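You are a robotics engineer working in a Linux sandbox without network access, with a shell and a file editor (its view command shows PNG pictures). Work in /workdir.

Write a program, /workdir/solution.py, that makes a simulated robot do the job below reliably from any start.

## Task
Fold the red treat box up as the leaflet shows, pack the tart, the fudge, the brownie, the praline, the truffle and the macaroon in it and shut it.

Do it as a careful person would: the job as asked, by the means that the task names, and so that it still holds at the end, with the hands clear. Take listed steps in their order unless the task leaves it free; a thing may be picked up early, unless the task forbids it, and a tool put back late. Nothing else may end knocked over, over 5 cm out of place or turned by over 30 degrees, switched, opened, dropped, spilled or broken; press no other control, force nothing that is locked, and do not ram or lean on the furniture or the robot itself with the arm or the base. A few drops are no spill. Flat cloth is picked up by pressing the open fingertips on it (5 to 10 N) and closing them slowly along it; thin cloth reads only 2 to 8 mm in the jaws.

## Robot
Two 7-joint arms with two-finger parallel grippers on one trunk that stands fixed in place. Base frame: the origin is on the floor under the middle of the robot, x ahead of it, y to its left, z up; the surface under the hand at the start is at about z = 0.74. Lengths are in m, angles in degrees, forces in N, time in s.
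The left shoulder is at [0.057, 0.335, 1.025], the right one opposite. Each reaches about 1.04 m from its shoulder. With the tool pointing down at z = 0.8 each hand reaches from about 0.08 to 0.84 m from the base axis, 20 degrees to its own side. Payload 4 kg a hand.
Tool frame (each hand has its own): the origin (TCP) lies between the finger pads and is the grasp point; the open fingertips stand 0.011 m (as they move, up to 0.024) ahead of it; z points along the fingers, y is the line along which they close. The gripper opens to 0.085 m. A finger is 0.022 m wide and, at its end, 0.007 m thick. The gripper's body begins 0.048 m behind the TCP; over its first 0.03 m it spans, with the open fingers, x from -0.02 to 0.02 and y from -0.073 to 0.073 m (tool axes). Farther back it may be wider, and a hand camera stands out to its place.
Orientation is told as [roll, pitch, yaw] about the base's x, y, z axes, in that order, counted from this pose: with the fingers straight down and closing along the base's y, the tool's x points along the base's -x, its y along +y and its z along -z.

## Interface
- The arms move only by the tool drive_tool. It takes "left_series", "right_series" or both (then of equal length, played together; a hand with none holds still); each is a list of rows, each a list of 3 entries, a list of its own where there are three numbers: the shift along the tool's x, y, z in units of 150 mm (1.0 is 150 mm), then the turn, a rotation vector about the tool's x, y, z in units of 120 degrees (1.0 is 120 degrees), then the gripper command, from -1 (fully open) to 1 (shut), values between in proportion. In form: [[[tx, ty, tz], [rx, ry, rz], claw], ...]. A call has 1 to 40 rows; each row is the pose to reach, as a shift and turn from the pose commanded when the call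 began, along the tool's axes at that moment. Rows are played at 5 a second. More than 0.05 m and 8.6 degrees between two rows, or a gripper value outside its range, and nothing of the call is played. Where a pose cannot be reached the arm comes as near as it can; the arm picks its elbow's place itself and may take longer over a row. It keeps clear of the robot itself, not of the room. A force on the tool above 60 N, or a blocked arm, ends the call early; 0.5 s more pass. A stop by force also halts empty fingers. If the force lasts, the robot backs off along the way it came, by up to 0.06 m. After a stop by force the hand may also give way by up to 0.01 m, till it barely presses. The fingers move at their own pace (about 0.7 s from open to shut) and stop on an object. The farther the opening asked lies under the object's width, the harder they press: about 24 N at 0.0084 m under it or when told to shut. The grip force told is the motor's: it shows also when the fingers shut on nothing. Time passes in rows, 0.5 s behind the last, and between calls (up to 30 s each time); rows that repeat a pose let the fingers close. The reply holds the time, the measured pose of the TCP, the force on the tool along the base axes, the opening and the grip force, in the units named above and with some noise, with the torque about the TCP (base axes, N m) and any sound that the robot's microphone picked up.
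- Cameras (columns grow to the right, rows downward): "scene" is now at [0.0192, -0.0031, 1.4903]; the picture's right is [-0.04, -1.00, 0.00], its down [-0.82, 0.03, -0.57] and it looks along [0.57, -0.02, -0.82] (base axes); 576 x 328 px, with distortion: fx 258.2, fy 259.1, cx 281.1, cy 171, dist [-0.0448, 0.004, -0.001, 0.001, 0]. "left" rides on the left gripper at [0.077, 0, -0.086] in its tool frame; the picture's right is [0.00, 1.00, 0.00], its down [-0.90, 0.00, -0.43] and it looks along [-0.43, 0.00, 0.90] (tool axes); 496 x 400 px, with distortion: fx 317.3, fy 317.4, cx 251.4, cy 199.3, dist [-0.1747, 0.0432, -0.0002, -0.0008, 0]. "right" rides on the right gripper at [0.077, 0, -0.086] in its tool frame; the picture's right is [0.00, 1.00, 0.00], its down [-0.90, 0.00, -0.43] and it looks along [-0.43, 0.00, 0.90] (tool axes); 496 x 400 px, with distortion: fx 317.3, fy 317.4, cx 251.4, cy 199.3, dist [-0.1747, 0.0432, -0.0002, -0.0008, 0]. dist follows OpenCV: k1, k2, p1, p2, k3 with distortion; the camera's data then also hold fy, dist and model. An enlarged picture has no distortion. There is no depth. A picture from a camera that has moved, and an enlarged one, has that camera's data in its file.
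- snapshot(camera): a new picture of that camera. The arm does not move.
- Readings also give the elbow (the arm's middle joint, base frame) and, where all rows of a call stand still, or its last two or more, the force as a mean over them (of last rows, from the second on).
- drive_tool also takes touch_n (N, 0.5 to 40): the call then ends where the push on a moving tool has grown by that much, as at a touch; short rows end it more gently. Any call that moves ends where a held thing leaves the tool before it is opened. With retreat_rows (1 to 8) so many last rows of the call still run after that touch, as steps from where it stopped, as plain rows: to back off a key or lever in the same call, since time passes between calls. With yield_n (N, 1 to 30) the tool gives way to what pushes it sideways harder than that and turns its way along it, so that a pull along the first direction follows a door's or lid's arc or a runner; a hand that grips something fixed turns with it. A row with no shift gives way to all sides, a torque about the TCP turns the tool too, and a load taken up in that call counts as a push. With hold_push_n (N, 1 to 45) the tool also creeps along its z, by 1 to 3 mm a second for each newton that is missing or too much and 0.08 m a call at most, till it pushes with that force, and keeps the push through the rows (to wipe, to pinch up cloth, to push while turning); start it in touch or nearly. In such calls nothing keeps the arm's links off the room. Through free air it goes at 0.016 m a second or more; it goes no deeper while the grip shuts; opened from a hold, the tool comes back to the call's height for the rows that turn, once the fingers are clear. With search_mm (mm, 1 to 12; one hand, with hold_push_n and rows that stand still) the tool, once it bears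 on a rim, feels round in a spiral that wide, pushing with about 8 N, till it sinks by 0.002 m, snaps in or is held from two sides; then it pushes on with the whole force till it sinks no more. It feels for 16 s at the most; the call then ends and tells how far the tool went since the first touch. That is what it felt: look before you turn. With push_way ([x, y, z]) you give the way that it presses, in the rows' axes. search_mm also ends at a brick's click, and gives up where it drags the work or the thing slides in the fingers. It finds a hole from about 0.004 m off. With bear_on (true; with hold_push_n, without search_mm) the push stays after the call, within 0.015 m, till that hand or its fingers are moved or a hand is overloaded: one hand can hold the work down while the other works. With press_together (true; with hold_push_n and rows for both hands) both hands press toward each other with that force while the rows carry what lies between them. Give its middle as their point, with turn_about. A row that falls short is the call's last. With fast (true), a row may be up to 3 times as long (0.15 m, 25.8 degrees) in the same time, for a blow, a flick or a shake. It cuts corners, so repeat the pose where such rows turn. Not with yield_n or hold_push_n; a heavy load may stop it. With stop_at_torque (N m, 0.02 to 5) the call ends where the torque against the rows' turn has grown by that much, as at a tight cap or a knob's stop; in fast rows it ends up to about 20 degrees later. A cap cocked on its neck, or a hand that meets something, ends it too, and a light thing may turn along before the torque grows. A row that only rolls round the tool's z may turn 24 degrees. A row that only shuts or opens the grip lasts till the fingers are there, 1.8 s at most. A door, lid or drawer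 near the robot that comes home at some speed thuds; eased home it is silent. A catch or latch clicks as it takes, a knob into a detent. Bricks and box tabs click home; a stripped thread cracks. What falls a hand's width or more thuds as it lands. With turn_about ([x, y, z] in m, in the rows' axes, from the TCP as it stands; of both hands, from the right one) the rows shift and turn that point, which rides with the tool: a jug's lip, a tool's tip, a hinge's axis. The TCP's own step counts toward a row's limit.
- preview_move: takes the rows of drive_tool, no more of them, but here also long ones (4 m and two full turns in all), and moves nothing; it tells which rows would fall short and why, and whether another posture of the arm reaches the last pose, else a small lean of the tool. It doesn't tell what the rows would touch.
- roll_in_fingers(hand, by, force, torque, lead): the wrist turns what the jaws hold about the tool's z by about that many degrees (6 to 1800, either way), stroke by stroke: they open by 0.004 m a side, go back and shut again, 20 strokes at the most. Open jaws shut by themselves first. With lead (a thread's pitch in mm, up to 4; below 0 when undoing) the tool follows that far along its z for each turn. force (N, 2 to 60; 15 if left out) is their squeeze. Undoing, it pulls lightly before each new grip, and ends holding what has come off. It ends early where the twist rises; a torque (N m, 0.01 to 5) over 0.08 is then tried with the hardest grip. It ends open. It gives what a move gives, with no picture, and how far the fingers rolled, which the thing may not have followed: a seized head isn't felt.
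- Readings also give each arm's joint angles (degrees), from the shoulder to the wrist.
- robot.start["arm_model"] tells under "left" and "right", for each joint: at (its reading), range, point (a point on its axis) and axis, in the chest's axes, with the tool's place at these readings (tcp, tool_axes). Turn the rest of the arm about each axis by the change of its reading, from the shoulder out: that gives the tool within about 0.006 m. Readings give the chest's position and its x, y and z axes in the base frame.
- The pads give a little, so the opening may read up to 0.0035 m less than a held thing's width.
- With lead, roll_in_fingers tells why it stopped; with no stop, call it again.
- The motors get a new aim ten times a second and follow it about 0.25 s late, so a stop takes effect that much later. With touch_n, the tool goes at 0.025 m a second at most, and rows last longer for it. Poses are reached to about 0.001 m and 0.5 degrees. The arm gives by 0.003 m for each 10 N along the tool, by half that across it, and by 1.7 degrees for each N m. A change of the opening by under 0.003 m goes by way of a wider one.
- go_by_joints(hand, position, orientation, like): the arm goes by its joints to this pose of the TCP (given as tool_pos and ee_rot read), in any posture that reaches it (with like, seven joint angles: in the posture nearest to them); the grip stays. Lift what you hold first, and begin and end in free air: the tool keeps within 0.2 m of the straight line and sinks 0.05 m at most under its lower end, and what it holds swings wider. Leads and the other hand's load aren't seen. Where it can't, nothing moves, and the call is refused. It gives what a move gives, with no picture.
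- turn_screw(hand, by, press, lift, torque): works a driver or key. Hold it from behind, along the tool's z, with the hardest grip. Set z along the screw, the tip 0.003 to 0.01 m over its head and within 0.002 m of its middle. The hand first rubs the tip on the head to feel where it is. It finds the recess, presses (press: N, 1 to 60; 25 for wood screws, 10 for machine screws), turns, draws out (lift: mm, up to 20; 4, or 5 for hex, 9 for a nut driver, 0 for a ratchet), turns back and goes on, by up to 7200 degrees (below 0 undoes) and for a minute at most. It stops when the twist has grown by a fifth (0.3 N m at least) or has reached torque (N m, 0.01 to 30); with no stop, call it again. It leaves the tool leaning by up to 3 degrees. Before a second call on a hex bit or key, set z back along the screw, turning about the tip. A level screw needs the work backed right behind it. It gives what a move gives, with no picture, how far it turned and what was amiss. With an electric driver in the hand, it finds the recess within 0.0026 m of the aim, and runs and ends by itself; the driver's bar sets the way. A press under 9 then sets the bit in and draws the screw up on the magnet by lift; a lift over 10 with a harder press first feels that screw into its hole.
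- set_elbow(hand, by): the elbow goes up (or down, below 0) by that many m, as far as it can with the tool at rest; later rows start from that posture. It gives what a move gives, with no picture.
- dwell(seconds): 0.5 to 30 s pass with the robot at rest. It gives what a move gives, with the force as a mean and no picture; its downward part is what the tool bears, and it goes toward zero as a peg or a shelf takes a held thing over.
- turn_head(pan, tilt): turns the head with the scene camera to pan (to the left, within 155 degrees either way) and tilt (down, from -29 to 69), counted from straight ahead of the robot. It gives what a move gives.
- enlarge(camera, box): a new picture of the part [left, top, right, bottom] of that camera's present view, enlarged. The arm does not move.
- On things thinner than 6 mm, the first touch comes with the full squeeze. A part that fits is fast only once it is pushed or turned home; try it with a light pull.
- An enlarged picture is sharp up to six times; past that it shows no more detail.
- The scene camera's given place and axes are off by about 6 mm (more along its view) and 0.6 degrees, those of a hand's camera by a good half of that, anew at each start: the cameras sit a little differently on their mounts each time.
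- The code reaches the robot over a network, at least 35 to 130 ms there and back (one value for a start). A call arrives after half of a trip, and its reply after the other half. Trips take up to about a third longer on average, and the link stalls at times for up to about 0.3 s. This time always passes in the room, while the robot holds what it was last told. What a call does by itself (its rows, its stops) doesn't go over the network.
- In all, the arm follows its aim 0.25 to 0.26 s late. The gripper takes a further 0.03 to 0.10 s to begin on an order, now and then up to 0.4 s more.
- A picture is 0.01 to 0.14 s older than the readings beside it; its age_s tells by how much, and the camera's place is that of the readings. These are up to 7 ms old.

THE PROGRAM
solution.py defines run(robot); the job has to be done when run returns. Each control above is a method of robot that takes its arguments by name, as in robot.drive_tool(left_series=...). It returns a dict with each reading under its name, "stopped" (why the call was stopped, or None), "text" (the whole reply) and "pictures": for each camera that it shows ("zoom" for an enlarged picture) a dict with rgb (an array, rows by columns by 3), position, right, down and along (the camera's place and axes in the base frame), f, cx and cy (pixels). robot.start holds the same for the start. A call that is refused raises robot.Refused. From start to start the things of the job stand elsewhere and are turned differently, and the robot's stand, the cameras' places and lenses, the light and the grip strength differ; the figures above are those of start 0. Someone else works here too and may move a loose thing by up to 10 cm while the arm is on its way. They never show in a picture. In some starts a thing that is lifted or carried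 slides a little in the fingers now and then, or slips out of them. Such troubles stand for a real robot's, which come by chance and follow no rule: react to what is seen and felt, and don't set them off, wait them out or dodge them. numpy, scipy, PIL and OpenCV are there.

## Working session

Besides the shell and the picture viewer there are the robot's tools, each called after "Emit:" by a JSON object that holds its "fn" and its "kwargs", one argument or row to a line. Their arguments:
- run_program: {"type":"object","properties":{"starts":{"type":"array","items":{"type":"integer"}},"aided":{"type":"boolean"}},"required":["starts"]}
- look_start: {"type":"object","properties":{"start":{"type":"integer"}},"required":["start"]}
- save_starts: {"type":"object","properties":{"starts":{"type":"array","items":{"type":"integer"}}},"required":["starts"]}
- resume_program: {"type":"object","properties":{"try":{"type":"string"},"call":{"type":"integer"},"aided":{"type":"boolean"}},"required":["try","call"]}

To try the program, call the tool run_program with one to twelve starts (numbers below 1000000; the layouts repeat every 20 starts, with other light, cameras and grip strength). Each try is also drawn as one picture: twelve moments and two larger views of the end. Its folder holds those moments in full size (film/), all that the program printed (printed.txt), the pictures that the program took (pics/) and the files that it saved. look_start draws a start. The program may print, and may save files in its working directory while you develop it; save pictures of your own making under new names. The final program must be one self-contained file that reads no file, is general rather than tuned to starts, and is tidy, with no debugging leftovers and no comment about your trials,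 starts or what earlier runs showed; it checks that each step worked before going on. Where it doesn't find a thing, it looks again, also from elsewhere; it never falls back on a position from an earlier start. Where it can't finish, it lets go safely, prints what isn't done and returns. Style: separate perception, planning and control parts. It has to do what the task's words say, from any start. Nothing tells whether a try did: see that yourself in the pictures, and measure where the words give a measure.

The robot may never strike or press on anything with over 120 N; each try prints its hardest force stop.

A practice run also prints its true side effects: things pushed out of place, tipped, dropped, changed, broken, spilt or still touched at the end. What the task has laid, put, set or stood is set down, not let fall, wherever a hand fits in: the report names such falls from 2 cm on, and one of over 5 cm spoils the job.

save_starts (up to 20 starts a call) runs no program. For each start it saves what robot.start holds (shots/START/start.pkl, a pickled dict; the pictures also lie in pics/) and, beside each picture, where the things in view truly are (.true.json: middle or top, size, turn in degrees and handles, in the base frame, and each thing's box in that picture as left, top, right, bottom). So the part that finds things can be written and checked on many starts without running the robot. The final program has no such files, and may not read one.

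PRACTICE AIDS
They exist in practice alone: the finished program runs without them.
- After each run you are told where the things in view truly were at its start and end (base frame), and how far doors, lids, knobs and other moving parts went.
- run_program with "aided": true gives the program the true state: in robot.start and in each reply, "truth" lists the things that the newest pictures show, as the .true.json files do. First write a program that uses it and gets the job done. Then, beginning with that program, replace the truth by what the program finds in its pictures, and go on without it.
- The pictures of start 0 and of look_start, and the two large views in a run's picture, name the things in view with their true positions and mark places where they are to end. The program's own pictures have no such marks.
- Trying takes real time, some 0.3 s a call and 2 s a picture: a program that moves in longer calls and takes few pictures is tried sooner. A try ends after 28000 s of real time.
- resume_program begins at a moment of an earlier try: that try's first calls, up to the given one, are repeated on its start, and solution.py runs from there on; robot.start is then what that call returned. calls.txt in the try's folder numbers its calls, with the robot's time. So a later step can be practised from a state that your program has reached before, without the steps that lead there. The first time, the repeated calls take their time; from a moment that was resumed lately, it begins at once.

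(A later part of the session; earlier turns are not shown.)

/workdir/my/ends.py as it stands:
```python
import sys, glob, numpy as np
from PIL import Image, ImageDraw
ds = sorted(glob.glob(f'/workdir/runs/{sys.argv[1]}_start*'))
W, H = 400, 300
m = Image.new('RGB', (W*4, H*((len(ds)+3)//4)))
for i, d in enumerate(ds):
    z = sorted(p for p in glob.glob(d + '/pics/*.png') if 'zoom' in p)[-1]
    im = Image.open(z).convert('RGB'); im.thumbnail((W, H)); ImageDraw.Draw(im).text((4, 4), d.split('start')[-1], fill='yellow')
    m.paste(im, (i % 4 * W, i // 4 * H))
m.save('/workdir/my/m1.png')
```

Emit:
{"fn": "run_program", "kwargs": {
  "starts": [164,165,166,167,168,169,170,171,172,173,174,175]
}}

```text
start 164: the program ran to its end; ended at 571 s after 343 calls; force stops 0; side effects: none; picture: runs/091_start164/film.png
truly, at the start (base frame, m): red treat box middle [0.539, -0.223, 0.741], turned 157.0 degrees; tart middle [0.503, 0.116, 0.749], turned 174.0 degrees; red treat box inside top [0.538, -0.225, 0.743], turned 157.0 degrees; fudge middle [0.469, 0.205, 0.749], turned -11.0 degrees; brownie middle [0.612, 0.124, 0.749], turned 81.0 degrees; praline middle [0.691, 0.165, 0.748], turned 125.0 degrees; truffle middle [0.542, 0.362, 0.753], turned -44.0 degrees; macaroon middle [0.714, 0.051, 0.752], turned -96.0 degrees; red treat box right side middle [0.429, -0.176, 0.741], turned to 0.0 degrees (shut 90.0, open 0.0); red treat box right front ear middle [0.478, -0.064, 0.741], turned to -0.0 degrees (shut 90.0, open 0.0); red treat box right back ear middle [0.381, -0.289, 0.741], turned to 0.0 degrees (shut 90.0, open 0.0); red treat box front wall middle [0.588, -0.109, 0.741], turned to -0.0 degrees (shut 90.0, open 0.0);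 red treat box wall top middle [0.6, -0.081, 0.741], turned to -0.0 degrees (shut 90.0, open 0.0); red treat box back wall middle [0.489, -0.337, 0.741], turned to -0.0 degrees (shut 90.0, open 0.0); red treat box inner wall middle [0.612, -0.053, 0.741], turned to -0.0 degrees (shut 90.0, open 0.0); red treat box left side middle [0.648, -0.271, 0.741], turned to -0.0 degrees (shut 90.0, open 0.0)
truly, at the end (base frame, m): red treat box middle [0.539, -0.057, 0.741], turned 176.0 degrees; tart middle [0.489, -0.029, 0.752], turned 170.0 degrees; red treat box inside top [0.539, -0.059, 0.743], turned 176.0 degrees; fudge middle [0.485, -0.088, 0.752], turned -4.0 degrees; brownie middle [0.542, -0.031, 0.752], turned 86.0 degrees; praline middle [0.593, -0.038, 0.751], turned 121.0 degrees; truffle middle [0.592, -0.097, 0.756], turned -48.0 degrees; macaroon middle [0.537, -0.091, 0.755], turned -40.0 degrees; red treat box wall top middle [0.545, 0.036, 0.797], turned to 81.4 degrees (shut 90.0, open 0.0); red treat box front wall middle [0.546, 0.04, 0.769], turned to 89.6 degrees (shut 90.0, open 0.0); red treat box lid flap middle [0.545, 0.028, 0.778], turned to 88.7 degrees (shut 90.0, open 0.0); red treat box inner wall middle [0.545, 0.032, 0.77], turned to 97.8 degrees (shut 90.0, open 0.0); red treat box left front ear middle [0.608, 0.032, 0.769], turned to 89.6 degrees (shut 90.0, open 0.0); red treat box right lid wing middle [0.452, -0.054, 0.777], turned to 89.8 degrees (shut 90.0, open 0.0); red treat box right side middle [0.448, -0.051, 0.769], turned to 89.5 degrees (shut 90.0, open 0.0); red treat box lid middle [0.539, -0.064, 0.799], turned to 90.8 degrees (shut 90.0, open 0.0)
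truly, parts that move: red treat box right side turns from 90 (shut) to 0 (open) degrees: 0 at the start, 0 to 158.8 on the way, 89.5 at the end; red treat box right front ear turns from 90 (shut) to 0 (open) degrees: -0 at the start, -70 to 159.3 on the way, 89.7 at the end; red treat box right back ear turns from 90 (shut) to 0 (open) degrees: 0 at the start, -70 to 161.1 on the way, 89.5 at the end; red treat box front wall turns from 90 (shut) to 0 (open) degrees: -0 at the start, -0 to 90.6 on the way, 89.6 at the end; red treat box wall top turns from 90 (shut) to 0 (open) degrees: -0 at the start, -0.2 to 96.7 on the way, 81.4 at the end; red treat box back wall turns from 90 (shut) to 0 (open) degrees: -0 at the start, -0.1 to 90.5 on the way, 87.6 at the end; red treat box inner wall turns from 90 (shut) to 0 (open) degrees: -0 at the start, -0 to 109.8 on the way, 97.8 at the end; red treat box left side turns from 90 (shut) to 0 (open) degrees: -0 at the start, -0 to 158.9 on the way, 89.5 at the end
The box is folded, packed and shut.

start 165: the program ran to its end; ended at 580 s after 339 calls; force stops 0; side effects: none; picture: runs/091_start165/film.png
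truly, at the start (base frame, m): red treat box middle [0.502, -0.241, 0.741], turned 177.0 degrees; tart middle [0.335, 0.106, 0.749], turned 91.0 degrees; red treat box inside top [0.502, -0.243, 0.743], turned 177.0 degrees; fudge middle [0.632, 0.06, 0.749], turned -9.0 degrees; brownie middle [0.449, 0.076, 0.749], turned -116.0 degrees; praline middle [0.47, 0.18, 0.748], turned -170.0 degrees; truffle middle [0.37, 0.173, 0.753], turned -111.0 degrees; macaroon middle [0.557, 0.216, 0.752], turned -36.0 degrees; red treat box front wall middle [0.507, -0.117, 0.741], turned to -0.0 degrees (shut 90.0, open 0.0); red treat box wall top middle [0.509, -0.086, 0.741], turned to -0.0 degrees (shut 90.0, open 0.0); red treat box left side middle [0.621, -0.246, 0.741], turned to 0.0 degrees (shut 90.0, open 0.0); red treat box right side middle [0.383, -0.236, 0.741], turned to 0.0 degrees (shut 90.0, open 0.0); red treat box left front ear middle [0.626, -0.124, 0.741], turned to -0.0 degrees (shut 90.0, open 0.0); red treat box inner wall middle [0.51, -0.055, 0.741], turned to -0.0 degrees (shut 90.0, open 0.0); red treat box right front ear middle [0.388, -0.113, 0.741], turned to -0.0 degrees (shut 90.0, open 0.0); red treat box back wall middle [0.496, -0.365, 0.741], turned to -0.0 degrees (shut 90.0, open 0.0)
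truly, at the end (base frame, m): red treat box middle [0.479, -0.092, 0.741], turned 179.0 degrees; tart middle [0.427, -0.066, 0.752], turned 90.0 degrees; red treat box inside top [0.479, -0.094, 0.743], turned 179.0 degrees; fudge middle [0.425, -0.127, 0.752], turned -1.0 degrees; brownie middle [0.482, -0.067, 0.752], turned -91.0 degrees; praline middle [0.534, -0.069, 0.751], turned -171.0 degrees; truffle middle [0.533, -0.127, 0.756], turned -112.0 degrees; macaroon middle [0.478, -0.127, 0.755], turned -36.0 degrees; red treat box wall top middle [0.481, 0.001, 0.797], turned to 79.0 degrees (shut 90.0, open 0.0); red treat box right front ear middle [0.418, 0.002, 0.769], turned to 89.6 degrees (shut 90.0, open 0.0); red treat box front wall middle [0.481, 0.005, 0.769], turned to 89.6 degrees (shut 90.0, open 0.0); red treat box lid flap middle [0.481, -0.007, 0.778], turned to 88.6 degrees (shut 90.0, open 0.0); red treat box inner wall middle [0.481, -0.003, 0.771], turned to 100.1 degrees (shut 90.0, open 0.0); red treat box left front ear middle [0.543, 0.0, 0.769], turned to 89.6 degrees (shut 90.0, open 0.0)
truly, parts that move: red treat box front wall turns from 90 (shut) to 0 (open) degrees: -0 at the start, -0 to 90.6 on the way, 89.6 at the end; red treat box wall top turns from 90 (shut) to 0 (open) degrees: -0 at the start, -0.2 to 80.8 on the way, 79 at the end; red treat box left side turns from 90 (shut) to 0 (open) degrees: 0 at the start, 0 to 158.9 on the way, 89.5 at the end; red treat box right side turns from 90 (shut) to 0 (open) degrees: 0 at the start, 0 to 158.8 on the way, 89.5 at the end; red treat box left front ear turns from 90 (shut) to 0 (open) degrees: -0 at the start, -70.5 to 160.7 on the way, 89.6 at the end; red treat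 box inner wall turns from 90 (shut) to 0 (open) degrees: -0 at the start, -0 to 131.1 on the way, 100.1 at the end; red treat box right front ear turns from 90 (shut) to 0 (open) degrees: -0 at the start, -70.3 to 162.3 on the way, 89.6 at the end; red treat box back wall turns from 90 (shut) to 0 (open) degrees: -0 at the start, -0.1 to 90.5 on the way, 87.6 at the end
The box is folded, packed and shut.

start 166: the program ran to its end; ended at 583 s after 340 calls; force stops 0; side effects: none; picture: runs/091_start166/film.png
truly, at the start (base frame, m): red treat box middle [0.477, -0.211, 0.741], turned -169.0 degrees; tart middle [0.417, 0.244, 0.749], turned 156.0 degrees; red treat box inside top [0.478, -0.213, 0.743], turned -169.0 degrees; fudge middle [0.506, 0.313, 0.749], turned -129.0 degrees; brownie middle [0.352, 0.078, 0.749], turned 163.0 degrees; praline middle [0.417, 0.157, 0.748], turned -168.0 degrees; truffle middle [0.613, 0.078, 0.753], turned -160.0 degrees; macaroon middle [0.522, 0.115, 0.752], turned 99.0 degrees; red treat box left front ear middle [0.571, -0.069, 0.741], turned to -0.0 degrees (shut 90.0, open 0.0); red treat box front wall middle [0.454, -0.089, 0.741], turned to -0.0 degrees (shut 90.0, open 0.0); red treat box left side middle [0.594, -0.189, 0.741], turned to 0.0 degrees (shut 90.0, open 0.0); red treat box wall top middle [0.448, -0.059, 0.741], turned to -0.0 degrees (shut 90.0, open 0.0); red treat box inner wall middle [0.443, -0.029, 0.741], turned to -0.0 degrees (shut 90.0, open 0.0); red treat box right front ear middle [0.338, -0.113, 0.741], turned to -0.0 degrees (shut 90.0, open 0.0); red treat box right side middle [0.36, -0.233, 0.741], turned to 0.0 degrees (shut 90.0, open 0.0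); red treat box left back ear middle [0.617, -0.309, 0.741], turned to 0.0 degrees (shut 90.0, open 0.0)
truly, at the end (base frame, m): red treat box middle [0.45, -0.125, 0.741], turned -180.0 degrees; tart middle [0.397, -0.103, 0.752], turned 155.0 degrees; red treat box inside top [0.45, -0.126, 0.743], turned -180.0 degrees; fudge middle [0.399, -0.165, 0.752], turned -180.0 degrees; brownie middle [0.451, -0.1, 0.752], turned -180.0 degrees; praline middle [0.503, -0.103, 0.751], turned -168.0 degrees; truffle middle [0.503, -0.165, 0.756], turned -159.0 degrees; macaroon middle [0.449, -0.16, 0.755], turned 100.0 degrees; red treat box wall top middle [0.449, -0.031, 0.797], turned to 81.4 degrees (shut 90.0, open 0.0); red treat box right front ear middle [0.387, -0.032, 0.769], turned to 89.6 degrees (shut 90.0, open 0.0); red treat box front wall middle [0.449, -0.028, 0.769], turned to 89.6 degrees (shut 90.0, open 0.0); red treat box lid flap middle [0.449, -0.039, 0.777], turned to 88.3 degrees (shut 90.0, open 0.0); red treat box inner wall middle [0.449, -0.035, 0.77], turned to 97.8 degrees (shut 90.0, open 0.0); red treat box right back ear middle [0.388, -0.218, 0.769], turned to 89.5 degrees (shut 90.0, open 0.0); red treat box left front ear middle [0.512, -0.031, 0.769], turned to 89.6 degrees (shut 90.0, open 0.0); red treat box back wall middle [0.45, -0.222, 0.769], turned to 87.6 degrees (shut 90.0, open 0.0)
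truly, parts that move: red treat box left front ear turns from 90 (shut) to 0 (open) degrees: -0 at the start, -69.9 to 163.7 on the way, 89.6 at the end; red treat box front wall turns from 90 (shut) to 0 (open) degrees: -0 at the start, -0 to 90.5 on the way, 89.6 at the end; red treat box left side turns from 90 (shut) to 0 (open) degrees: 0 at the start, 0 to 158.7 on the way, 89.5 at the end; red treat box wall top turns from 90 (shut) to 0 (open) degrees: -0 at the start, -0.2 to 96.6 on the way, 81.4 at the end; red treat box inner wall turns from 90 (shut) to 0 (open) degrees: -0 at the start, -0 to 109.3 on the way, 97.8 at the end; red treat box right front ear turns from 90 (shut) to 0 (open) degrees: -0 at the start, -69.2 to 161.8 on the way, 89.6 at the end; red treat box right side turns from 90 (shut) to 0 (open) degrees: 0 at the start, 0 to 158.5 on the way, 89.7 at the end; red treat box left back ear turns from 90 (shut) to 0 (open) degrees: 0 at the start, -69.8 to 161.1 on the way, 89.5 at the end
The box is folded, packed and shut.

start 167: the program ran to its end; ended at 618 s after 373 calls; force stops 0; side effects: none; picture: runs/091_start167/film.png
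truly, at the start (base frame, m): red treat box middle [0.392, -0.073, 0.741], turned 172.0 degrees; tart middle [0.493, 0.206, 0.749], turned 84.0 degrees; red treat box inside top [0.392, -0.075, 0.743], turned 172.0 degrees; fudge middle [0.359, 0.362, 0.749], turned -80.0 degrees; brownie middle [0.243, 0.082, 0.749], turned 68.0 degrees; praline middle [0.385, 0.229, 0.748], turned 122.0 degrees; truffle middle [0.584, 0.225, 0.753], turned 52.0 degrees; macaroon middle [0.283, 0.174, 0.752], turned -164.0 degrees; box leaflet middle [0.711, -0.097, 0.873], turned -86.0 degrees; red treat box left side middle [0.51, -0.089, 0.741], turned to 0.0 degrees (shut 90.0, open 0.0); red treat box left back ear middle [0.494, -0.21, 0.741], turned to 0.0 degrees (shut 90.0, open 0.0); red treat box left front ear middle [0.526, 0.033, 0.741], turned to -0.0 degrees (shut 90.0, open 0.0); red treat box back wall middle [0.376, -0.196, 0.741], turned to -0.0 degrees (shut 90.0, open 0.0); red treat box front wall middle [0.409, 0.05, 0.741], turned to -0.0 degrees (shut 90.0, open 0.0); red treat box wall top middle [0.413, 0.081, 0.741], turned to -0.0 degrees (shut 90.0, open 0.0); red treat box inner wall middle [0.417, 0.111, 0.741], turned to -0.0 degrees (shut 90.0, open 0.0)
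truly, at the end (base frame, m): red treat box middle [0.397, -0.166, 0.741], turned -179.0 degrees; tart middle [0.344, -0.145, 0.752], turned 84.0 degrees; red treat box inside top [0.397, -0.167, 0.743], turned -179.0 degrees; fudge middle [0.347, -0.206, 0.752], turned 1.0 degrees; brownie middle [0.404, -0.139, 0.752], turned 91.0 degrees; praline middle [0.452, -0.143, 0.751], turned 124.0 degrees; truffle middle [0.451, -0.204, 0.756], turned 52.0 degrees; macaroon middle [0.395, -0.203, 0.755], turned -160.0 degrees; red treat box back wall middle [0.398, -0.263, 0.769], turned to 87.6 degrees (shut 90.0, open 0.0); red treat box right back ear middle [0.336, -0.26, 0.769], turned to 89.5 degrees (shut 90.0, open 0.0); red treat box left back ear middle [0.461, -0.258, 0.769], turned to 89.5 degrees (shut 90.0, open 0.0); red treat box wall top middle [0.395, -0.072, 0.797], turned to 85.1 degrees (shut 90.0, open 0.0); red treat box front wall middle [0.395, -0.069, 0.769], turned to 89.5 degrees (shut 90.0, open 0.0); red treat box lid flap middle [0.396, -0.08, 0.777], turned to 88.4 degrees (shut 90.0, open 0.0); red treat box inner wall middle [0.395, -0.076, 0.77], turned to 94.2 degrees (shut 90.0, open 0.0); red treat box left front ear middle [0.458, -0.071, 0.769], turned to 89.6 degrees (shut 90.0, open 0.0)
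truly, parts that move: red treat box left side turns from 90 (shut) to 0 (open) degrees: 0 at the start, 0 to 158.6 on the way, 89.5 at the end; red treat box left back ear turns from 90 (shut) to 0 (open) degrees: 0 at the start, -70 to 158.7 on the way, 89.5 at the end; red treat box left front ear turns from 90 (shut) to 0 (open) degrees: -0 at the start, -70 to 161.1 on the way, 89.6 at the end; red treat box back wall turns from 90 (shut) to 0 (open) degrees: -0 at the start, -0.1 to 90.5 on the way, 87.6 at the end; red treat box front wall turns from 90 (shut) to 0 (open) degrees: -0 at the start, -0.1 to 90.5 on the way, 89.5 at the end; red treat box wall top turns from 90 (shut) to 0 (open) degrees: -0 at the start, -0.2 to 96.2 on the way, 85.1 at the end; red treat box inner wall turns from 90 (shut) to 0 (open) degrees: -0 at the start, -0 to 110.2 on the way, 94.2 at the end; red treat box lid flap turns from 90 (shut) to 0 (open) degrees: 0 at the start, 0 to 143.5 on the way, 88.4 at the end
The box is folded, packed and shut.

start 168: the program ran to its end; ended at 569 s after 338 calls; force stops 0; side effects: none; picture: runs/091_start168/film.png
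truly, at the start (base frame, m): red treat box middle [0.524, -0.184, 0.741], turned -174.0 degrees; tart middle [0.533, 0.26, 0.749], turned -105.0 degrees; red treat box inside top [0.525, -0.186, 0.743], turned -174.0 degrees; fudge middle [0.635, 0.168, 0.749], turned -112.0 degrees; brownie middle [0.495, 0.184, 0.749], turned -86.0 degrees; praline middle [0.745, 0.172, 0.748], turned -171.0 degrees; truffle middle [0.654, 0.067, 0.753], turned -13.0 degrees; macaroon middle [0.711, 0.276, 0.752], turned 21.0 degrees; red treat box right front ear middle [0.393, -0.075, 0.741], turned to -0.0 degrees (shut 90.0, open 0.0); red treat box right side middle [0.406, -0.197, 0.741], turned to 0.0 degrees (shut 90.0, open 0.0); red treat box front wall middle [0.511, -0.06, 0.741], turned to -0.0 degrees (shut 90.0, open 0.0); red treat box wall top middle [0.508, -0.03, 0.741], turned to -0.0 degrees (shut 90.0, open 0.0); red treat box inner wall middle [0.504, 0.0, 0.741], turned to -0.0 degrees (shut 90.0, open 0.0); red treat box right back ear middle [0.42, -0.319, 0.741], turned to 0.0 degrees (shut 90.0, open 0.0); red treat box left front ear middle [0.629, -0.049, 0.741], turned to -0.0 degrees (shut 90.0, open 0.0); red treat box back wall middle [0.538, -0.308, 0.741], turned to -0.0 degrees (shut 90.0, open 0.0)
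truly, at the end (base frame, m): red treat box middle [0.518, -0.076, 0.741], turned -179.0 degrees; tart middle [0.464, -0.052, 0.752], turned -114.0 degrees; red treat box inside top [0.518, -0.078, 0.743], turned -179.0 degrees; fudge middle [0.465, -0.11, 0.752], turned -180.0 degrees; brownie middle [0.517, -0.05, 0.752], turned -89.0 degrees; praline middle [0.571, -0.05, 0.751], turned -171.0 degrees; truffle middle [0.571, -0.11, 0.756], turned -12.0 degrees; macaroon middle [0.513, -0.111, 0.755], turned 23.0 degrees; red treat box wall top middle [0.516, 0.018, 0.797], turned to 80.6 degrees (shut 90.0, open 0.0); red treat box front wall middle [0.516, 0.021, 0.769], turned to 89.6 degrees (shut 90.0, open 0.0); red treat box lid flap middle [0.516, 0.009, 0.777], turned to 88.4 degrees (shut 90.0, open 0.0); red treat box inner wall middle [0.516, 0.014, 0.771], turned to 98.5 degrees (shut 90.0, open 0.0); red treat box left front ear middle [0.579, 0.018, 0.769], turned to 89.6 degrees (shut 90.0, open 0.0)
truly, parts that move: red treat box right front ear turns from 90 (shut) to 0 (open) degrees: -0 at the start, -68.9 to 158.5 on the way, 89.6 at the end; red treat box right side turns from 90 (shut) to 0 (open) degrees: 0 at the start, 0 to 158.4 on the way, 89.5 at the end; red treat box front wall turns from 90 (shut) to 0 (open) degrees: -0 at the start, -0 to 90.5 on the way, 89.6 at the end; red treat box wall top turns from 90 (shut) to 0 (open) degrees: -0 at the start, -0.2 to 97 on the way, 80.6 at the end; red treat box inner wall turns from 90 (shut) to 0 (open) degrees: -0 at the start, -0 to 108.9 on the way, 98.5 at the end; red treat box right back ear turns from 90 (shut) to 0 (open) degrees: 0 at the start, -68.9 to 162.2 on the way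, 89.5 at the end; red treat box left front ear turns from 90 (shut) to 0 (open) degrees: -0 at the start, -71.5 to 164.4 on the way, 89.6 at the end; red treat box back wall turns from 90 (shut) to 0 (open) degrees: -0 at the start, -0.1 to 90.4 on the way, 87.6 at the end
The box is folded, packed and shut.

start 169: the program ran to its end; ended at 568 s after 344 calls; force stops 0; side effects: none; picture: runs/091_start169/film.png
truly, at the start (base frame, m): red treat box middle [0.506, -0.067, 0.741], turned 175.0 degrees; tart middle [0.437, 0.217, 0.749], turned 148.0 degrees; red treat box inside top [0.506, -0.069, 0.743], turned 175.0 degrees; fudge middle [0.276, 0.125, 0.749], turned 27.0 degrees; brownie middle [0.524, 0.392, 0.749], turned -73.0 degrees; praline middle [0.553, 0.217, 0.748], turned 117.0 degrees; truffle middle [0.462, 0.323, 0.753], turned 58.0 degrees; macaroon middle [0.309, 0.271, 0.752], turned -110.0 degrees; red treat box right side middle [0.387, -0.056, 0.741], turned to 0.0 degrees (shut 90.0, open 0.0); red treat box right front ear middle [0.399, 0.066, 0.741], turned to -0.0 degrees (shut 90.0, open 0.0); red treat box front wall middle [0.517, 0.056, 0.741], turned to -0.0 degrees (shut 90.0, open 0.0); red treat box right back ear middle [0.376, -0.178, 0.741], turned to 0.0 degrees (shut 90.0, open 0.0); red treat box wall top middle [0.52, 0.087, 0.741], turned to -0.0 degrees (shut 90.0, open 0.0); red treat box inner wall middle [0.523, 0.117, 0.741], turned to -0.0 degrees (shut 90.0, open 0.0); red treat box back wall middle [0.494, -0.191, 0.741], turned to -0.0 degrees (shut 90.0, open 0.0); red treat box left side middle [0.624, -0.078, 0.741], turned to 0.0 degrees (shut 90.0, open 0.0)
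truly, at the end (base frame, m): red treat box middle [0.452, -0.12, 0.741], turned 180.0 degrees; tart middle [0.401, -0.096, 0.752], turned 148.0 degrees; red treat box inside top [0.452, -0.122, 0.743], turned 180.0 degrees; fudge middle [0.398, -0.156, 0.752], turned -1.0 degrees; brownie middle [0.453, -0.094, 0.752], turned -91.0 degrees; praline middle [0.507, -0.098, 0.751], turned 116.0 degrees; truffle middle [0.506, -0.157, 0.756], turned 57.0 degrees; macaroon middle [0.451, -0.155, 0.755], turned -111.0 degrees; red treat box wall top middle [0.453, -0.027, 0.797], turned to 78.3 degrees (shut 90.0, open 0.0); red treat box right front ear middle [0.39, -0.026, 0.769], turned to 89.6 degrees (shut 90.0, open 0.0); red treat box front wall middle [0.453, -0.023, 0.769], turned to 89.6 degrees (shut 90.0, open 0.0); red treat box lid flap middle [0.452, -0.035, 0.777], turned to 88.3 degrees (shut 90.0, open 0.0); red treat box inner wall middle [0.452, -0.03, 0.771], turned to 100.8 degrees (shut 90.0, open 0.0); red treat box left front ear middle [0.515, -0.027, 0.769], turned to 89.6 degrees (shut 90.0, open 0.0); red treat box right back ear middle [0.389, -0.213, 0.769], turned to 89.5 degrees (shut 90.0, open 0.0); red treat box back wall middle [0.451, -0.218, 0.769], turned to 87.6 degrees (shut 90.0, open 0.0)
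truly, parts that move: red treat box right side turns from 90 (shut) to 0 (open) degrees: 0 at the start, 0 to 158.6 on the way, 89.5 at the end; red treat box right front ear turns from 90 (shut) to 0 (open) degrees: -0 at the start, -69.5 to 159.1 on the way, 89.6 at the end; red treat box front wall turns from 90 (shut) to 0 (open) degrees: -0 at the start, -0 to 90.6 on the way, 89.6 at the end; red treat box right back ear turns from 90 (shut) to 0 (open) degrees: 0 at the start, -69.5 to 159.7 on the way, 89.5 at the end; red treat box wall top turns from 90 (shut) to 0 (open) degrees: -0 at the start, -0.2 to 80.7 on the way, 78.3 at the end; red treat box inner wall turns from 90 (shut) to 0 (open) degrees: -0 at the start, -0 to 126.1 on the way, 100.8 at the end; red treat box back wall turns from 90 (shut) to 0 (open) degrees: -0 at the start, -0.1 to 90.5 on the way, 87.6 at the end; red treat box left side turns from 90 (shut) to 0 (open) degrees: 0 at the start, 0 to 159.2 on the way, 89.5 at the end
The box is folded, packed and shut.

start 170: the program ran to its end; ended at 610 s after 372 calls; force stops 0; side effects: none; picture: runs/091_start170/film.png
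truly, at the start (base frame, m): red treat box middle [0.45, -0.132, 0.741], turned 171.0 degrees; tart middle [0.591, 0.328, 0.749], turned -175.0 degrees; red treat box inside top [0.45, -0.134, 0.743], turned 171.0 degrees; fudge middle [0.522, 0.254, 0.749], turned 47.0 degrees; brownie middle [0.602, 0.048, 0.749], turned 14.0 degrees; praline middle [0.507, 0.136, 0.748], turned -26.0 degrees; truffle middle [0.709, 0.222, 0.753], turned -99.0 degrees; macaroon middle [0.631, 0.144, 0.752], turned -4.0 degrees; red treat box left side middle [0.568, -0.15, 0.741], turned to -0.0 degrees (shut 90.0, open 0.0); red treat box left front ear middle [0.586, -0.029, 0.741], turned to -0.0 degrees (shut 90.0, open 0.0); red treat box front wall middle [0.469, -0.009, 0.741], turned to -0.0 degrees (shut 90.0, open 0.0); red treat box wall top middle [0.473, 0.021, 0.741], turned to -0.0 degrees (shut 90.0, open 0.0); red treat box inner wall middle [0.478, 0.051, 0.741], turned to -0.0 degrees (shut 90.0, open 0.0); red treat box left back ear middle [0.549, -0.271, 0.741], turned to 0.0 degrees (shut 90.0, open 0.0); red treat box back wall middle [0.431, -0.255, 0.741], turned to -0.0 degrees (shut 90.0, open 0.0); red treat box right side middle [0.332, -0.114, 0.741], turned to -0.0 degrees (shut 90.0, open 0.0)
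truly, at the end (base frame, m): red treat box middle [0.474, -0.108, 0.741], turned 180.0 degrees; tart middle [0.424, -0.083, 0.752], turned 171.0 degrees; red treat box inside top [0.474, -0.11, 0.743], turned 180.0 degrees; fudge middle [0.424, -0.144, 0.752], turned -1.0 degrees; brownie middle [0.476, -0.083, 0.752], turned 0.0 degrees; praline middle [0.528, -0.086, 0.751], turned -26.0 degrees; truffle middle [0.525, -0.146, 0.756], turned -100.0 degrees; macaroon middle [0.47, -0.145, 0.755], turned -3.0 degrees; red treat box wall top middle [0.475, -0.015, 0.797], turned to 81.9 degrees (shut 90.0, open 0.0); red treat box right front ear middle [0.413, -0.015, 0.769], turned to 89.6 degrees (shut 90.0, open 0.0); red treat box front wall middle [0.475, -0.012, 0.769], turned to 89.5 degrees (shut 90.0, open 0.0); red treat box lid flap middle [0.475, -0.023, 0.777], turned to 88.4 degrees (shut 90.0, open 0.0); red treat box inner wall middle [0.475, -0.019, 0.77], turned to 97.3 degrees (shut 90.0, open 0.0); red treat box left front ear middle [0.537, -0.015, 0.769], turned to 89.6 degrees (shut 90.0, open 0.0); red treat box right back ear middle [0.411, -0.201, 0.769], turned to 89.5 degrees (shut 90.0, open 0.0); red treat box back wall middle [0.473, -0.206, 0.769], turned to 87.6 degrees (shut 90.0, open 0.0)
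truly, parts that move: red treat box left side turns from 90 (shut) to 0 (open) degrees: -0 at the start, -0 to 159.1 on the way, 89.5 at the end; red treat box left front ear turns from 90 (shut) to 0 (open) degrees: -0 at the start, -71 to 162.3 on the way, 89.6 at the end; red treat box front wall turns from 90 (shut) to 0 (open) degrees: -0 at the start, -0 to 90.5 on the way, 89.5 at the end; red treat box wall top turns from 90 (shut) to 0 (open) degrees: -0 at the start, -0.4 to 96.8 on the way, 81.9 at the end; red treat box inner wall turns from 90 (shut) to 0 (open) degrees: -0 at the start, -0 to 109.3 on the way, 97.3 at the end; red treat box left back ear turns from 90 (shut) to 0 (open) degrees: 0 at the start, -71 to 160.6 on the way, 89.5 at the end; red treat box back wall turns from 90 (shut) to 0 (open) degrees: -0 at the start, -0.1 to 90.5 on the way, 87.6 at the end; red treat box right side turns from 90 (shut) to 0 (open) degrees: -0 at the start, -0 to 158.6 on the way, 89.6 at the end
The box is folded, packed and shut.

start 171: the program ran to its end; ended at 554 s after 330 calls; force stops 0; side effects: none; picture: runs/091_start171/film.png
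truly, at the start (base frame, m): red treat box middle [0.468, -0.211, 0.741], turned -179.0 degrees; tart middle [0.474, 0.208, 0.749], turned 84.0 degrees; red treat box inside top [0.468, -0.212, 0.743], turned -179.0 degrees; fudge middle [0.549, 0.266, 0.749], turned -138.0 degrees; brownie middle [0.519, 0.113, 0.749], turned 0.0 degrees; praline middle [0.344, 0.115, 0.748], turned 152.0 degrees; truffle middle [0.393, 0.221, 0.753], turned 4.0 degrees; macaroon middle [0.6, 0.045, 0.752], turned -170.0 degrees; red treat box front wall middle [0.466, -0.086, 0.741], turned to -0.0 degrees (shut 90.0, open 0.0); red treat box left front ear middle [0.585, -0.085, 0.741], turned to -0.0 degrees (shut 90.0, open 0.0); red treat box left side middle [0.588, -0.208, 0.741], turned to 0.0 degrees (shut 90.0, open 0.0); red treat box wall top middle [0.465, -0.056, 0.741], turned to -0.0 degrees (shut 90.0, open 0.0); red treat box inner wall middle [0.464, -0.025, 0.741], turned to -0.0 degrees (shut 90.0, open 0.0); red treat box right front ear middle [0.347, -0.091, 0.741], turned to -0.0 degrees (shut 90.0, open 0.0); red treat box right side middle [0.349, -0.213, 0.741], turned to 0.0 degrees (shut 90.0, open 0.0); red treat box left back ear middle [0.59, -0.33, 0.741], turned to 0.0 degrees (shut 90.0, open 0.0)
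truly, at the end (base frame, m): red treat box middle [0.461, -0.106, 0.741], turned -178.0 degrees; tart middle [0.408, -0.081, 0.752], turned 84.0 degrees; red treat box inside top [0.461, -0.107, 0.743], turned -178.0 degrees; fudge middle [0.409, -0.142, 0.752], turned -178.0 degrees; brownie middle [0.46, -0.08, 0.752], turned 1.0 degrees; praline middle [0.514, -0.083, 0.751], turned 154.0 degrees; truffle middle [0.513, -0.141, 0.756], turned 4.0 degrees; macaroon middle [0.466, -0.14, 0.755], turned -168.0 degrees; red treat box wall top middle [0.458, -0.012, 0.797], turned to 79.7 degrees (shut 90.0, open 0.0); red treat box front wall middle [0.457, -0.009, 0.769], turned to 89.6 degrees (shut 90.0, open 0.0); red treat box right front ear middle [0.395, -0.014, 0.769], turned to 89.6 degrees (shut 90.0, open 0.0); red treat box lid flap middle [0.458, -0.021, 0.777], turned to 88.4 degrees (shut 90.0, open 0.0); red treat box inner wall middle [0.458, -0.016, 0.771], turned to 99.4 degrees (shut 90.0, open 0.0); red treat box left front ear middle [0.52, -0.01, 0.769], turned to 89.6 degrees (shut 90.0, open 0.0); red treat box right back ear middle [0.401, -0.201, 0.769], turned to 89.5 degrees (shut 90.0, open 0.0)
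truly, parts that move: red treat box front wall turns from 90 (shut) to 0 (open) degrees: -0 at the start, -0 to 90.5 on the way, 89.6 at the end; red treat box left front ear turns from 90 (shut) to 0 (open) degrees: -0 at the start, -71.3 to 158.4 on the way, 89.6 at the end; red treat box left side turns from 90 (shut) to 0 (open) degrees: 0 at the start, 0 to 159.1 on the way, 89.5 at the end; red treat box wall top turns from 90 (shut) to 0 (open) degrees: -0 at the start, -0 to 80.8 on the way, 79.7 at the end; red treat box inner wall turns from 90 (shut) to 0 (open) degrees: -0 at the start, -0 to 121.1 on the way, 99.4 at the end; red treat box right front ear turns from 90 (shut) to 0 (open) degrees: -0 at the start, -69.3 to 162.8 on the way, 89.6 at the end; red treat box right side turns from 90 (shut) to 0 (open) degrees: 0 at the start, 0 to 158.5 on the way, 89.5 at the end; red treat box left back ear turns from 90 (shut) to 0 (open) degrees: 0 at the start, -71.2 to 161 on the way, 89.5 at the end
The box is folded, packed and shut.

start 172: the program ran to its end; ended at 610 s after 368 calls; force stops 1, the hardest at 60 N; side effects: none; picture: runs/091_start172/film.png
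truly, at the start (base frame, m): red treat box middle [0.507, -0.091, 0.741], turned 152.0 degrees; tart middle [0.516, 0.358, 0.749], turned -73.0 degrees; red treat box inside top [0.506, -0.093, 0.743], turned 152.0 degrees; fudge middle [0.674, 0.292, 0.749], turned -149.0 degrees; brownie middle [0.608, 0.173, 0.749], turned 109.0 degrees; praline middle [0.44, 0.219, 0.748], turned -169.0 degrees; truffle middle [0.734, 0.188, 0.753], turned 169.0 degrees; macaroon middle [0.422, 0.338, 0.752], turned 120.0 degrees; red treat box right side middle [0.402, -0.036, 0.741], turned to 0.0 degrees (shut 90.0, open 0.0); red treat box right front ear middle [0.459, 0.073, 0.741], turned to -0.0 degrees (shut 90.0, open 0.0); red treat box right back ear middle [0.344, -0.144, 0.741], turned to 0.0 degrees (shut 90.0, open 0.0); red treat box front wall middle [0.565, 0.019, 0.741], turned to -0.0 degrees (shut 90.0, open 0.0); red treat box back wall middle [0.449, -0.201, 0.741], turned to -0.0 degrees (shut 90.0, open 0.0); red treat box wall top middle [0.579, 0.046, 0.741], turned to -0.0 degrees (shut 90.0, open 0.0); red treat box inner wall middle [0.594, 0.073, 0.741], turned to -0.0 degrees (shut 90.0, open 0.0); red treat box right lid wing middle [0.295, -0.259, 0.741], turned to 0.0 degrees (shut 90.0, open 0.0)
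truly, at the end (base frame, m): red treat box middle [0.519, -0.06, 0.741], turned 180.0 degrees; tart middle [0.467, -0.036, 0.752], turned -74.0 degrees; red treat box inside top [0.519, -0.062, 0.743], turned 180.0 degrees; fudge middle [0.466, -0.096, 0.752], turned 179.0 degrees; brownie middle [0.52, -0.034, 0.752], turned 89.0 degrees; praline middle [0.573, -0.037, 0.751], turned -170.0 degrees; truffle middle [0.572, -0.097, 0.756], turned 168.0 degrees; macaroon middle [0.518, -0.094, 0.755], turned 120.0 degrees; red treat box wall top middle [0.519, 0.033, 0.797], turned to 83.0 degrees (shut 90.0, open 0.0); red treat box front wall middle [0.519, 0.037, 0.769], turned to 89.5 degrees (shut 90.0, open 0.0); red treat box lid flap middle [0.519, 0.025, 0.777], turned to 88.3 degrees (shut 90.0, open 0.0); red treat box inner wall middle [0.519, 0.03, 0.77], turned to 96.1 degrees (shut 90.0, open 0.0); red treat box left front ear middle [0.582, 0.033, 0.769], turned to 89.6 degrees (shut 90.0, open 0.0); red treat box right lid wing middle [0.431, -0.063, 0.776], turned to 89.6 degrees (shut 90.0, open 0.0); red treat box right side middle [0.427, -0.059, 0.769], turned to 89.5 degrees (shut 90.0, open 0.0); red treat box lid middle [0.519, -0.067, 0.798], turned to 91.3 degrees (shut 90.0, open 0.0)
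truly, parts that move: red treat box right side turns from 90 (shut) to 0 (open) degrees: 0 at the start, 0 to 157.9 on the way, 89.5 at the end; red treat box right front ear turns from 90 (shut) to 0 (open) degrees: -0 at the start, -66.9 to 161.5 on the way, 89.7 at the end; red treat box right back ear turns from 90 (shut) to 0 (open) degrees: 0 at the start, -66.8 to 159.9 on the way, 89.5 at the end; red treat box front wall turns from 90 (shut) to 0 (open) degrees: -0 at the start, -0.1 to 90.5 on the way, 89.5 at the end; red treat box back wall turns from 90 (shut) to 0 (open) degrees: -0 at the start, -0.1 to 90.4 on the way, 87.6 at the end; red treat box wall top turns from 90 (shut) to 0 (open) degrees: -0 at the start, -0.2 to 97.1 on the way, 83 at the end; red treat box inner wall turns from 90 (shut) to 0 (open) degrees: -0 at the start, -0 to 108.5 on the way, 96.1 at the end; red treat box right lid wing turns from 90 (shut) to 0 (open) degrees: 0 at the start, 0 to 152.7 on the way, 89.6 at the end
The box is folded, packed and shut.

start 173: the program ran to its end; ended at 552 s after 334 calls; force stops 0; side effects: none; picture: runs/091_start173/film.png
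truly, at the start (base frame, m): red treat box middle [0.416, -0.112, 0.741], turned -163.0 degrees; tart middle [0.362, 0.128, 0.749], turned -61.0 degrees; red treat box inside top [0.416, -0.113, 0.743], turned -163.0 degrees; fudge middle [0.394, 0.351, 0.749], turned 64.0 degrees; brownie middle [0.331, 0.207, 0.749], turned 86.0 degrees; praline middle [0.455, 0.156, 0.748], turned 147.0 degrees; truffle middle [0.527, 0.245, 0.753], turned 43.0 degrees; macaroon middle [0.541, 0.163, 0.752], turned 62.0 degrees; red treat box left side middle [0.53, -0.077, 0.741], turned to 0.0 degrees (shut 90.0, open 0.0); red treat box left back ear middle [0.566, -0.194, 0.741], turned to 0.0 degrees (shut 90.0, open 0.0); red treat box back wall middle [0.452, -0.23, 0.741], turned to -0.0 degrees (shut 90.0, open 0.0); red treat box left front ear middle [0.494, 0.041, 0.741], turned to -0.0 degrees (shut 90.0, open 0.0); box leaflet middle [0.799, -0.072, 0.873], turned -92.0 degrees; red treat box front wall middle [0.379, 0.007, 0.741], turned to -0.0 degrees (shut 90.0, open 0.0); red treat box left lid wing middle [0.592, -0.316, 0.741], turned to 0.0 degrees (shut 90.0, open 0.0); red treat box wall top middle [0.37, 0.037, 0.741], turned to -0.0 degrees (shut 90.0, open 0.0)
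truly, at the end (base frame, m): red treat box middle [0.453, -0.112, 0.741], turned -177.0 degrees; tart middle [0.4, -0.093, 0.752], turned -59.0 degrees; red treat box inside top [0.454, -0.114, 0.743], turned -177.0 degrees; fudge middle [0.408, -0.152, 0.752], turned 3.0 degrees; brownie middle [0.453, -0.089, 0.752], turned 93.0 degrees; praline middle [0.508, -0.088, 0.751], turned 150.0 degrees; truffle middle [0.509, -0.147, 0.756], turned 47.0 degrees; macaroon middle [0.454, -0.148, 0.755], turned 65.0 degrees; red treat box wall top middle [0.449, -0.019, 0.797], turned to 81.9 degrees (shut 90.0, open 0.0); red treat box front wall middle [0.449, -0.016, 0.769], turned to 89.5 degrees (shut 90.0, open 0.0); red treat box right front ear middle [0.386, -0.022, 0.769], turned to 89.6 degrees (shut 90.0, open 0.0); red treat box lid flap middle [0.449, -0.027, 0.776], turned to 88.1 degrees (shut 90.0, open 0.0); red treat box inner wall middle [0.449, -0.023, 0.77], turned to 97.3 degrees (shut 90.0, open 0.0); red treat box left front ear middle [0.511, -0.016, 0.769], turned to 89.6 degrees (shut 90.0, open 0.0); red treat box right back ear middle [0.396, -0.209, 0.769], turned to 89.5 degrees (shut 90.0, open 0.0); red treat box back wall middle [0.458, -0.21, 0.769], turned to 87.6 degrees (shut 90.0, open 0.0)
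truly, parts that move: red treat box left side turns from 90 (shut) to 0 (open) degrees: 0 at the start, 0 to 158.8 on the way, 89.5 at the end; red treat box left back ear turns from 90 (shut) to 0 (open) degrees: 0 at the start, -69.4 to 162.1 on the way, 89.5 at the end; red treat box back wall turns from 90 (shut) to 0 (open) degrees: -0 at the start, -0.2 to 90.5 on the way, 87.6 at the end; red treat box left front ear turns from 90 (shut) to 0 (open) degrees: -0 at the start, -69.5 to 160.5 on the way, 89.6 at the end; red treat box front wall turns from 90 (shut) to 0 (open) degrees: -0 at the start, -0 to 90.5 on the way, 89.5 at the end; red treat box left lid wing turns from 90 (shut) to 0 (open) degrees: 0 at the start, 0 to 152.1 on the way, 88.9 at the end; red treat box wall top turns from 90 (shut) to 0 (open) degrees: -0 at the start, -0.4 to 97 on the way, 81.9 at the end; red treat box right lid wing turns from 90 (shut) to 0 (open) degrees: 0 at the start, 0 to 154.6 on the way, 90.2 at the end
The box is folded, packed and shut.

start 174: the program ran to its end; ended at 594 s after 348 calls; force stops 0; side effects: none; picture: runs/091_start174/film.png
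truly, at the start (base frame, m): red treat box middle [0.404, -0.222, 0.741], turned -171.0 degrees; tart middle [0.553, 0.09, 0.749], turned 165.0 degrees; red treat box inside top [0.404, -0.224, 0.743], turned -171.0 degrees; fudge middle [0.326, 0.269, 0.749], turned 20.0 degrees; brownie middle [0.441, 0.135, 0.749], turned -101.0 degrees; praline middle [0.315, 0.196, 0.748], turned 144.0 degrees; truffle middle [0.564, 0.168, 0.753], turned 66.0 degrees; macaroon middle [0.35, 0.069, 0.752], turned 36.0 degrees; red treat box front wall middle [0.385, -0.099, 0.741], turned to -0.0 degrees (shut 90.0, open 0.0); red treat box left front ear middle [0.502, -0.083, 0.741], turned to -0.0 degrees (shut 90.0, open 0.0); red treat box wall top middle [0.38, -0.069, 0.741], turned to -0.0 degrees (shut 90.0, open 0.0); red treat box left side middle [0.521, -0.204, 0.741], turned to 0.0 degrees (shut 90.0, open 0.0); red treat box inner wall middle [0.375, -0.039, 0.741], turned to -0.0 degrees (shut 90.0, open 0.0); red treat box right front ear middle [0.267, -0.119, 0.741], turned to -0.0 degrees (shut 90.0, open 0.0); red treat box right side middle [0.286, -0.24, 0.741], turned to 0.0 degrees (shut 90.0, open 0.0); red treat box back wall middle [0.423, -0.345, 0.741], turned to -0.0 degrees (shut 90.0, open 0.0)
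truly, at the end (base frame, m): red treat box middle [0.44, -0.13, 0.741], turned -177.0 degrees; tart middle [0.388, -0.109, 0.752], turned 168.0 degrees; red treat box inside top [0.44, -0.131, 0.743], turned -177.0 degrees; fudge middle [0.394, -0.169, 0.752], turned 2.0 degrees; brownie middle [0.441, -0.103, 0.752], turned -88.0 degrees; praline middle [0.493, -0.106, 0.751], turned 146.0 degrees; truffle middle [0.495, -0.163, 0.756], turned 70.0 degrees; macaroon middle [0.439, -0.163, 0.755], turned 38.0 degrees; red treat box wall top middle [0.436, -0.036, 0.797], turned to 79.8 degrees (shut 90.0, open 0.0); red treat box right back ear middle [0.382, -0.226, 0.769], turned to 89.5 degrees (shut 90.0, open 0.0); red treat box front wall middle [0.436, -0.033, 0.769], turned to 89.6 degrees (shut 90.0, open 0.0); red treat box right front ear middle [0.374, -0.039, 0.769], turned to 89.6 degrees (shut 90.0, open 0.0); red treat box lid flap middle [0.437, -0.045, 0.777], turned to 88.5 degrees (shut 90.0, open 0.0); red treat box inner wall middle [0.436, -0.04, 0.771], turned to 99.3 degrees (shut 90.0, open 0.0); red treat box back wall middle [0.445, -0.227, 0.769], turned to 87.6 degrees (shut 90.0, open 0.0); red treat box left front ear middle [0.499, -0.034, 0.769], turned to 89.6 degrees (shut 90.0, open 0.0)
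truly, parts that move: red treat box front wall turns from 90 (shut) to 0 (open) degrees: -0 at the start, -0 to 90.5 on the way, 89.6 at the end; red treat box left front ear turns from 90 (shut) to 0 (open) degrees: -0 at the start, -71.3 to 162.9 on the way, 89.6 at the end; red treat box wall top turns from 90 (shut) to 0 (open) degrees: -0 at the start, -0.2 to 93.1 on the way, 79.8 at the end; red treat box left side turns from 90 (shut) to 0 (open) degrees: 0 at the start, 0 to 159.1 on the way, 89.5 at the end; red treat box inner wall turns from 90 (shut) to 0 (open) degrees: -0 at the start, -0 to 109.3 on the way, 99.3 at the end; red treat box right front ear turns from 90 (shut) to 0 (open) degrees: -0 at the start, -69.3 to 165.8 on the way, 89.6 at the end; red treat box right side turns from 90 (shut) to 0 (open) degrees: 0 at the start, 0 to 158.5 on the way, 89.5 at the end; red treat box back wall turns from 90 (shut) to 0 (open) degrees: -0 at the start, -0.1 to 90.5 on the way, 87.6 at the end
The box is folded, packed and shut.

start 175: the program ran to its end; ended at 633 s after 358 calls; force stops 0; side effects: none; picture: runs/091_start175/film.png
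truly, at the start (base frame, m): red treat box middle [0.467, -0.317, 0.741], turned 177.0 degrees; tart middle [0.311, 0.116, 0.749], turned 49.0 degrees; red treat box inside top [0.467, -0.319, 0.743], turned 177.0 degrees; fudge middle [0.425, -0.021, 0.749], turned -168.0 degrees; brownie middle [0.334, 0.256, 0.749], turned 165.0 degrees; praline middle [0.446, 0.192, 0.748], turned 165.0 degrees; truffle middle [0.655, 0.101, 0.753], turned 14.0 degrees; macaroon middle [0.64, 0.003, 0.752], turned -23.0 degrees; red treat box front wall middle [0.473, -0.193, 0.741], turned to -0.0 degrees (shut 90.0, open 0.0); red treat box wall top middle [0.475, -0.162, 0.741], turned to -0.0 degrees (shut 90.0, open 0.0); red treat box inner wall middle [0.476, -0.132, 0.741], turned to -0.0 degrees (shut 90.0, open 0.0); red treat box left front ear middle [0.592, -0.201, 0.741], turned to -0.0 degrees (shut 90.0, open 0.0); red treat box left side middle [0.587, -0.323, 0.741], turned to 0.0 degrees (shut 90.0, open 0.0); red treat box right front ear middle [0.354, -0.189, 0.741], turned to -0.0 degrees (shut 90.0, open 0.0); box leaflet middle [0.714, -0.35, 0.873], turned -95.0 degrees; red treat box right side middle [0.348, -0.312, 0.741], turned to 0.0 degrees (shut 90.0, open 0.0)
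truly, at the end (base frame, m): red treat box middle [0.387, -0.202, 0.741], turned 180.0 degrees; tart middle [0.335, -0.18, 0.752], turned 50.0 degrees; red treat box inside top [0.387, -0.204, 0.743], turned 180.0 degrees; fudge middle [0.333, -0.239, 0.752], turned 180.0 degrees; brownie middle [0.389, -0.178, 0.752], turned 180.0 degrees; praline middle [0.442, -0.181, 0.751], turned 165.0 degrees; truffle middle [0.442, -0.239, 0.756], turned 14.0 degrees; macaroon middle [0.387, -0.239, 0.755], turned -25.0 degrees; red treat box back wall middle [0.387, -0.3, 0.769], turned to 87.6 degrees (shut 90.0, open 0.0); red treat box right back ear middle [0.325, -0.296, 0.769], turned to 89.5 degrees (shut 90.0, open 0.0); red treat box left back ear middle [0.449, -0.296, 0.769], turned to 89.5 degrees (shut 90.0, open 0.0); red treat box lid middle [0.387, -0.21, 0.798], turned to 91.2 degrees (shut 90.0, open 0.0); red treat box right lid wing middle [0.3, -0.205, 0.777], turned to 90.5 degrees (shut 90.0, open 0.0); red treat box right side middle [0.296, -0.202, 0.769], turned to 89.7 degrees (shut 90.0, open 0.0); red treat box left lid wing middle [0.474, -0.206, 0.777], turned to 89.4 degrees (shut 90.0, open 0.0)
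truly, parts that move: red treat box front wall turns from 90 (shut) to 0 (open) degrees: -0 at the start, -0 to 90.5 on the way, 89.5 at the end; red treat box wall top turns from 90 (shut) to 0 (open) degrees: -0 at the start, -0.2 to 97.7 on the way, 83.3 at the end; red treat box inner wall turns from 90 (shut) to 0 (open) degrees: -0 at the start, -0 to 109.2 on the way, 95.9 at the end; red treat box left front ear turns from 90 (shut) to 0 (open) degrees: -0 at the start, -69 to 161.6 on the way, 89.6 at the end; red treat box left side turns from 90 (shut) to 0 (open) degrees: 0 at the start, 0 to 158.3 on the way, 89.5 at the end; red treat box right front ear turns from 90 (shut) to 0 (open) degrees: -0 at the start, -69 to 156.7 on the way, 89.6 at the end; red treat box right side turns from 90 (shut) to 0 (open) degrees: 0 at the start, 0 to 158.3 on the way, 89.7 at the end; red treat box right lid wing turns from 90 (shut) to 0 (open) degrees: 0 at the start, 0 to 153 on the way, 90.5 at the end
The box is folded, packed and shut.
```

```bash
cd /workdir; cmp solution.py my/solution_090.py && echo same; python3 my/ends.py 091; for d in runs/091_start*; do echo "$d: $(cat $d/printed.txt | tr '\n' '|')"; done; grep -v -E "^[0-9]+ [0-9.]+ s [a-z_]+$" runs/09[01]_start*/calls.txt | awk -F'stopped' '{print $0}' | grep -v -i "touch" | cut -c1-220 | head -40
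```

```text
same
runs/091_start164: The box is folded, packed and shut.|
runs/091_start165: The box is folded, packed and shut.|
runs/091_start166: The box is folded, packed and shut.|
runs/091_start167: The box is folded, packed and shut.|
runs/091_start168: The box is folded, packed and shut.|
runs/091_start169: The box is folded, packed and shut.|
runs/091_start170: The box is folded, packed and shut.|
runs/091_start171: The box is folded, packed and shut.|
runs/091_start172: The box is folded, packed and shut.|
runs/091_start173: The box is folded, packed and shut.|
runs/091_start174: The box is folded, packed and shut.|
runs/091_start175: The box is folded, packed and shut.|
```

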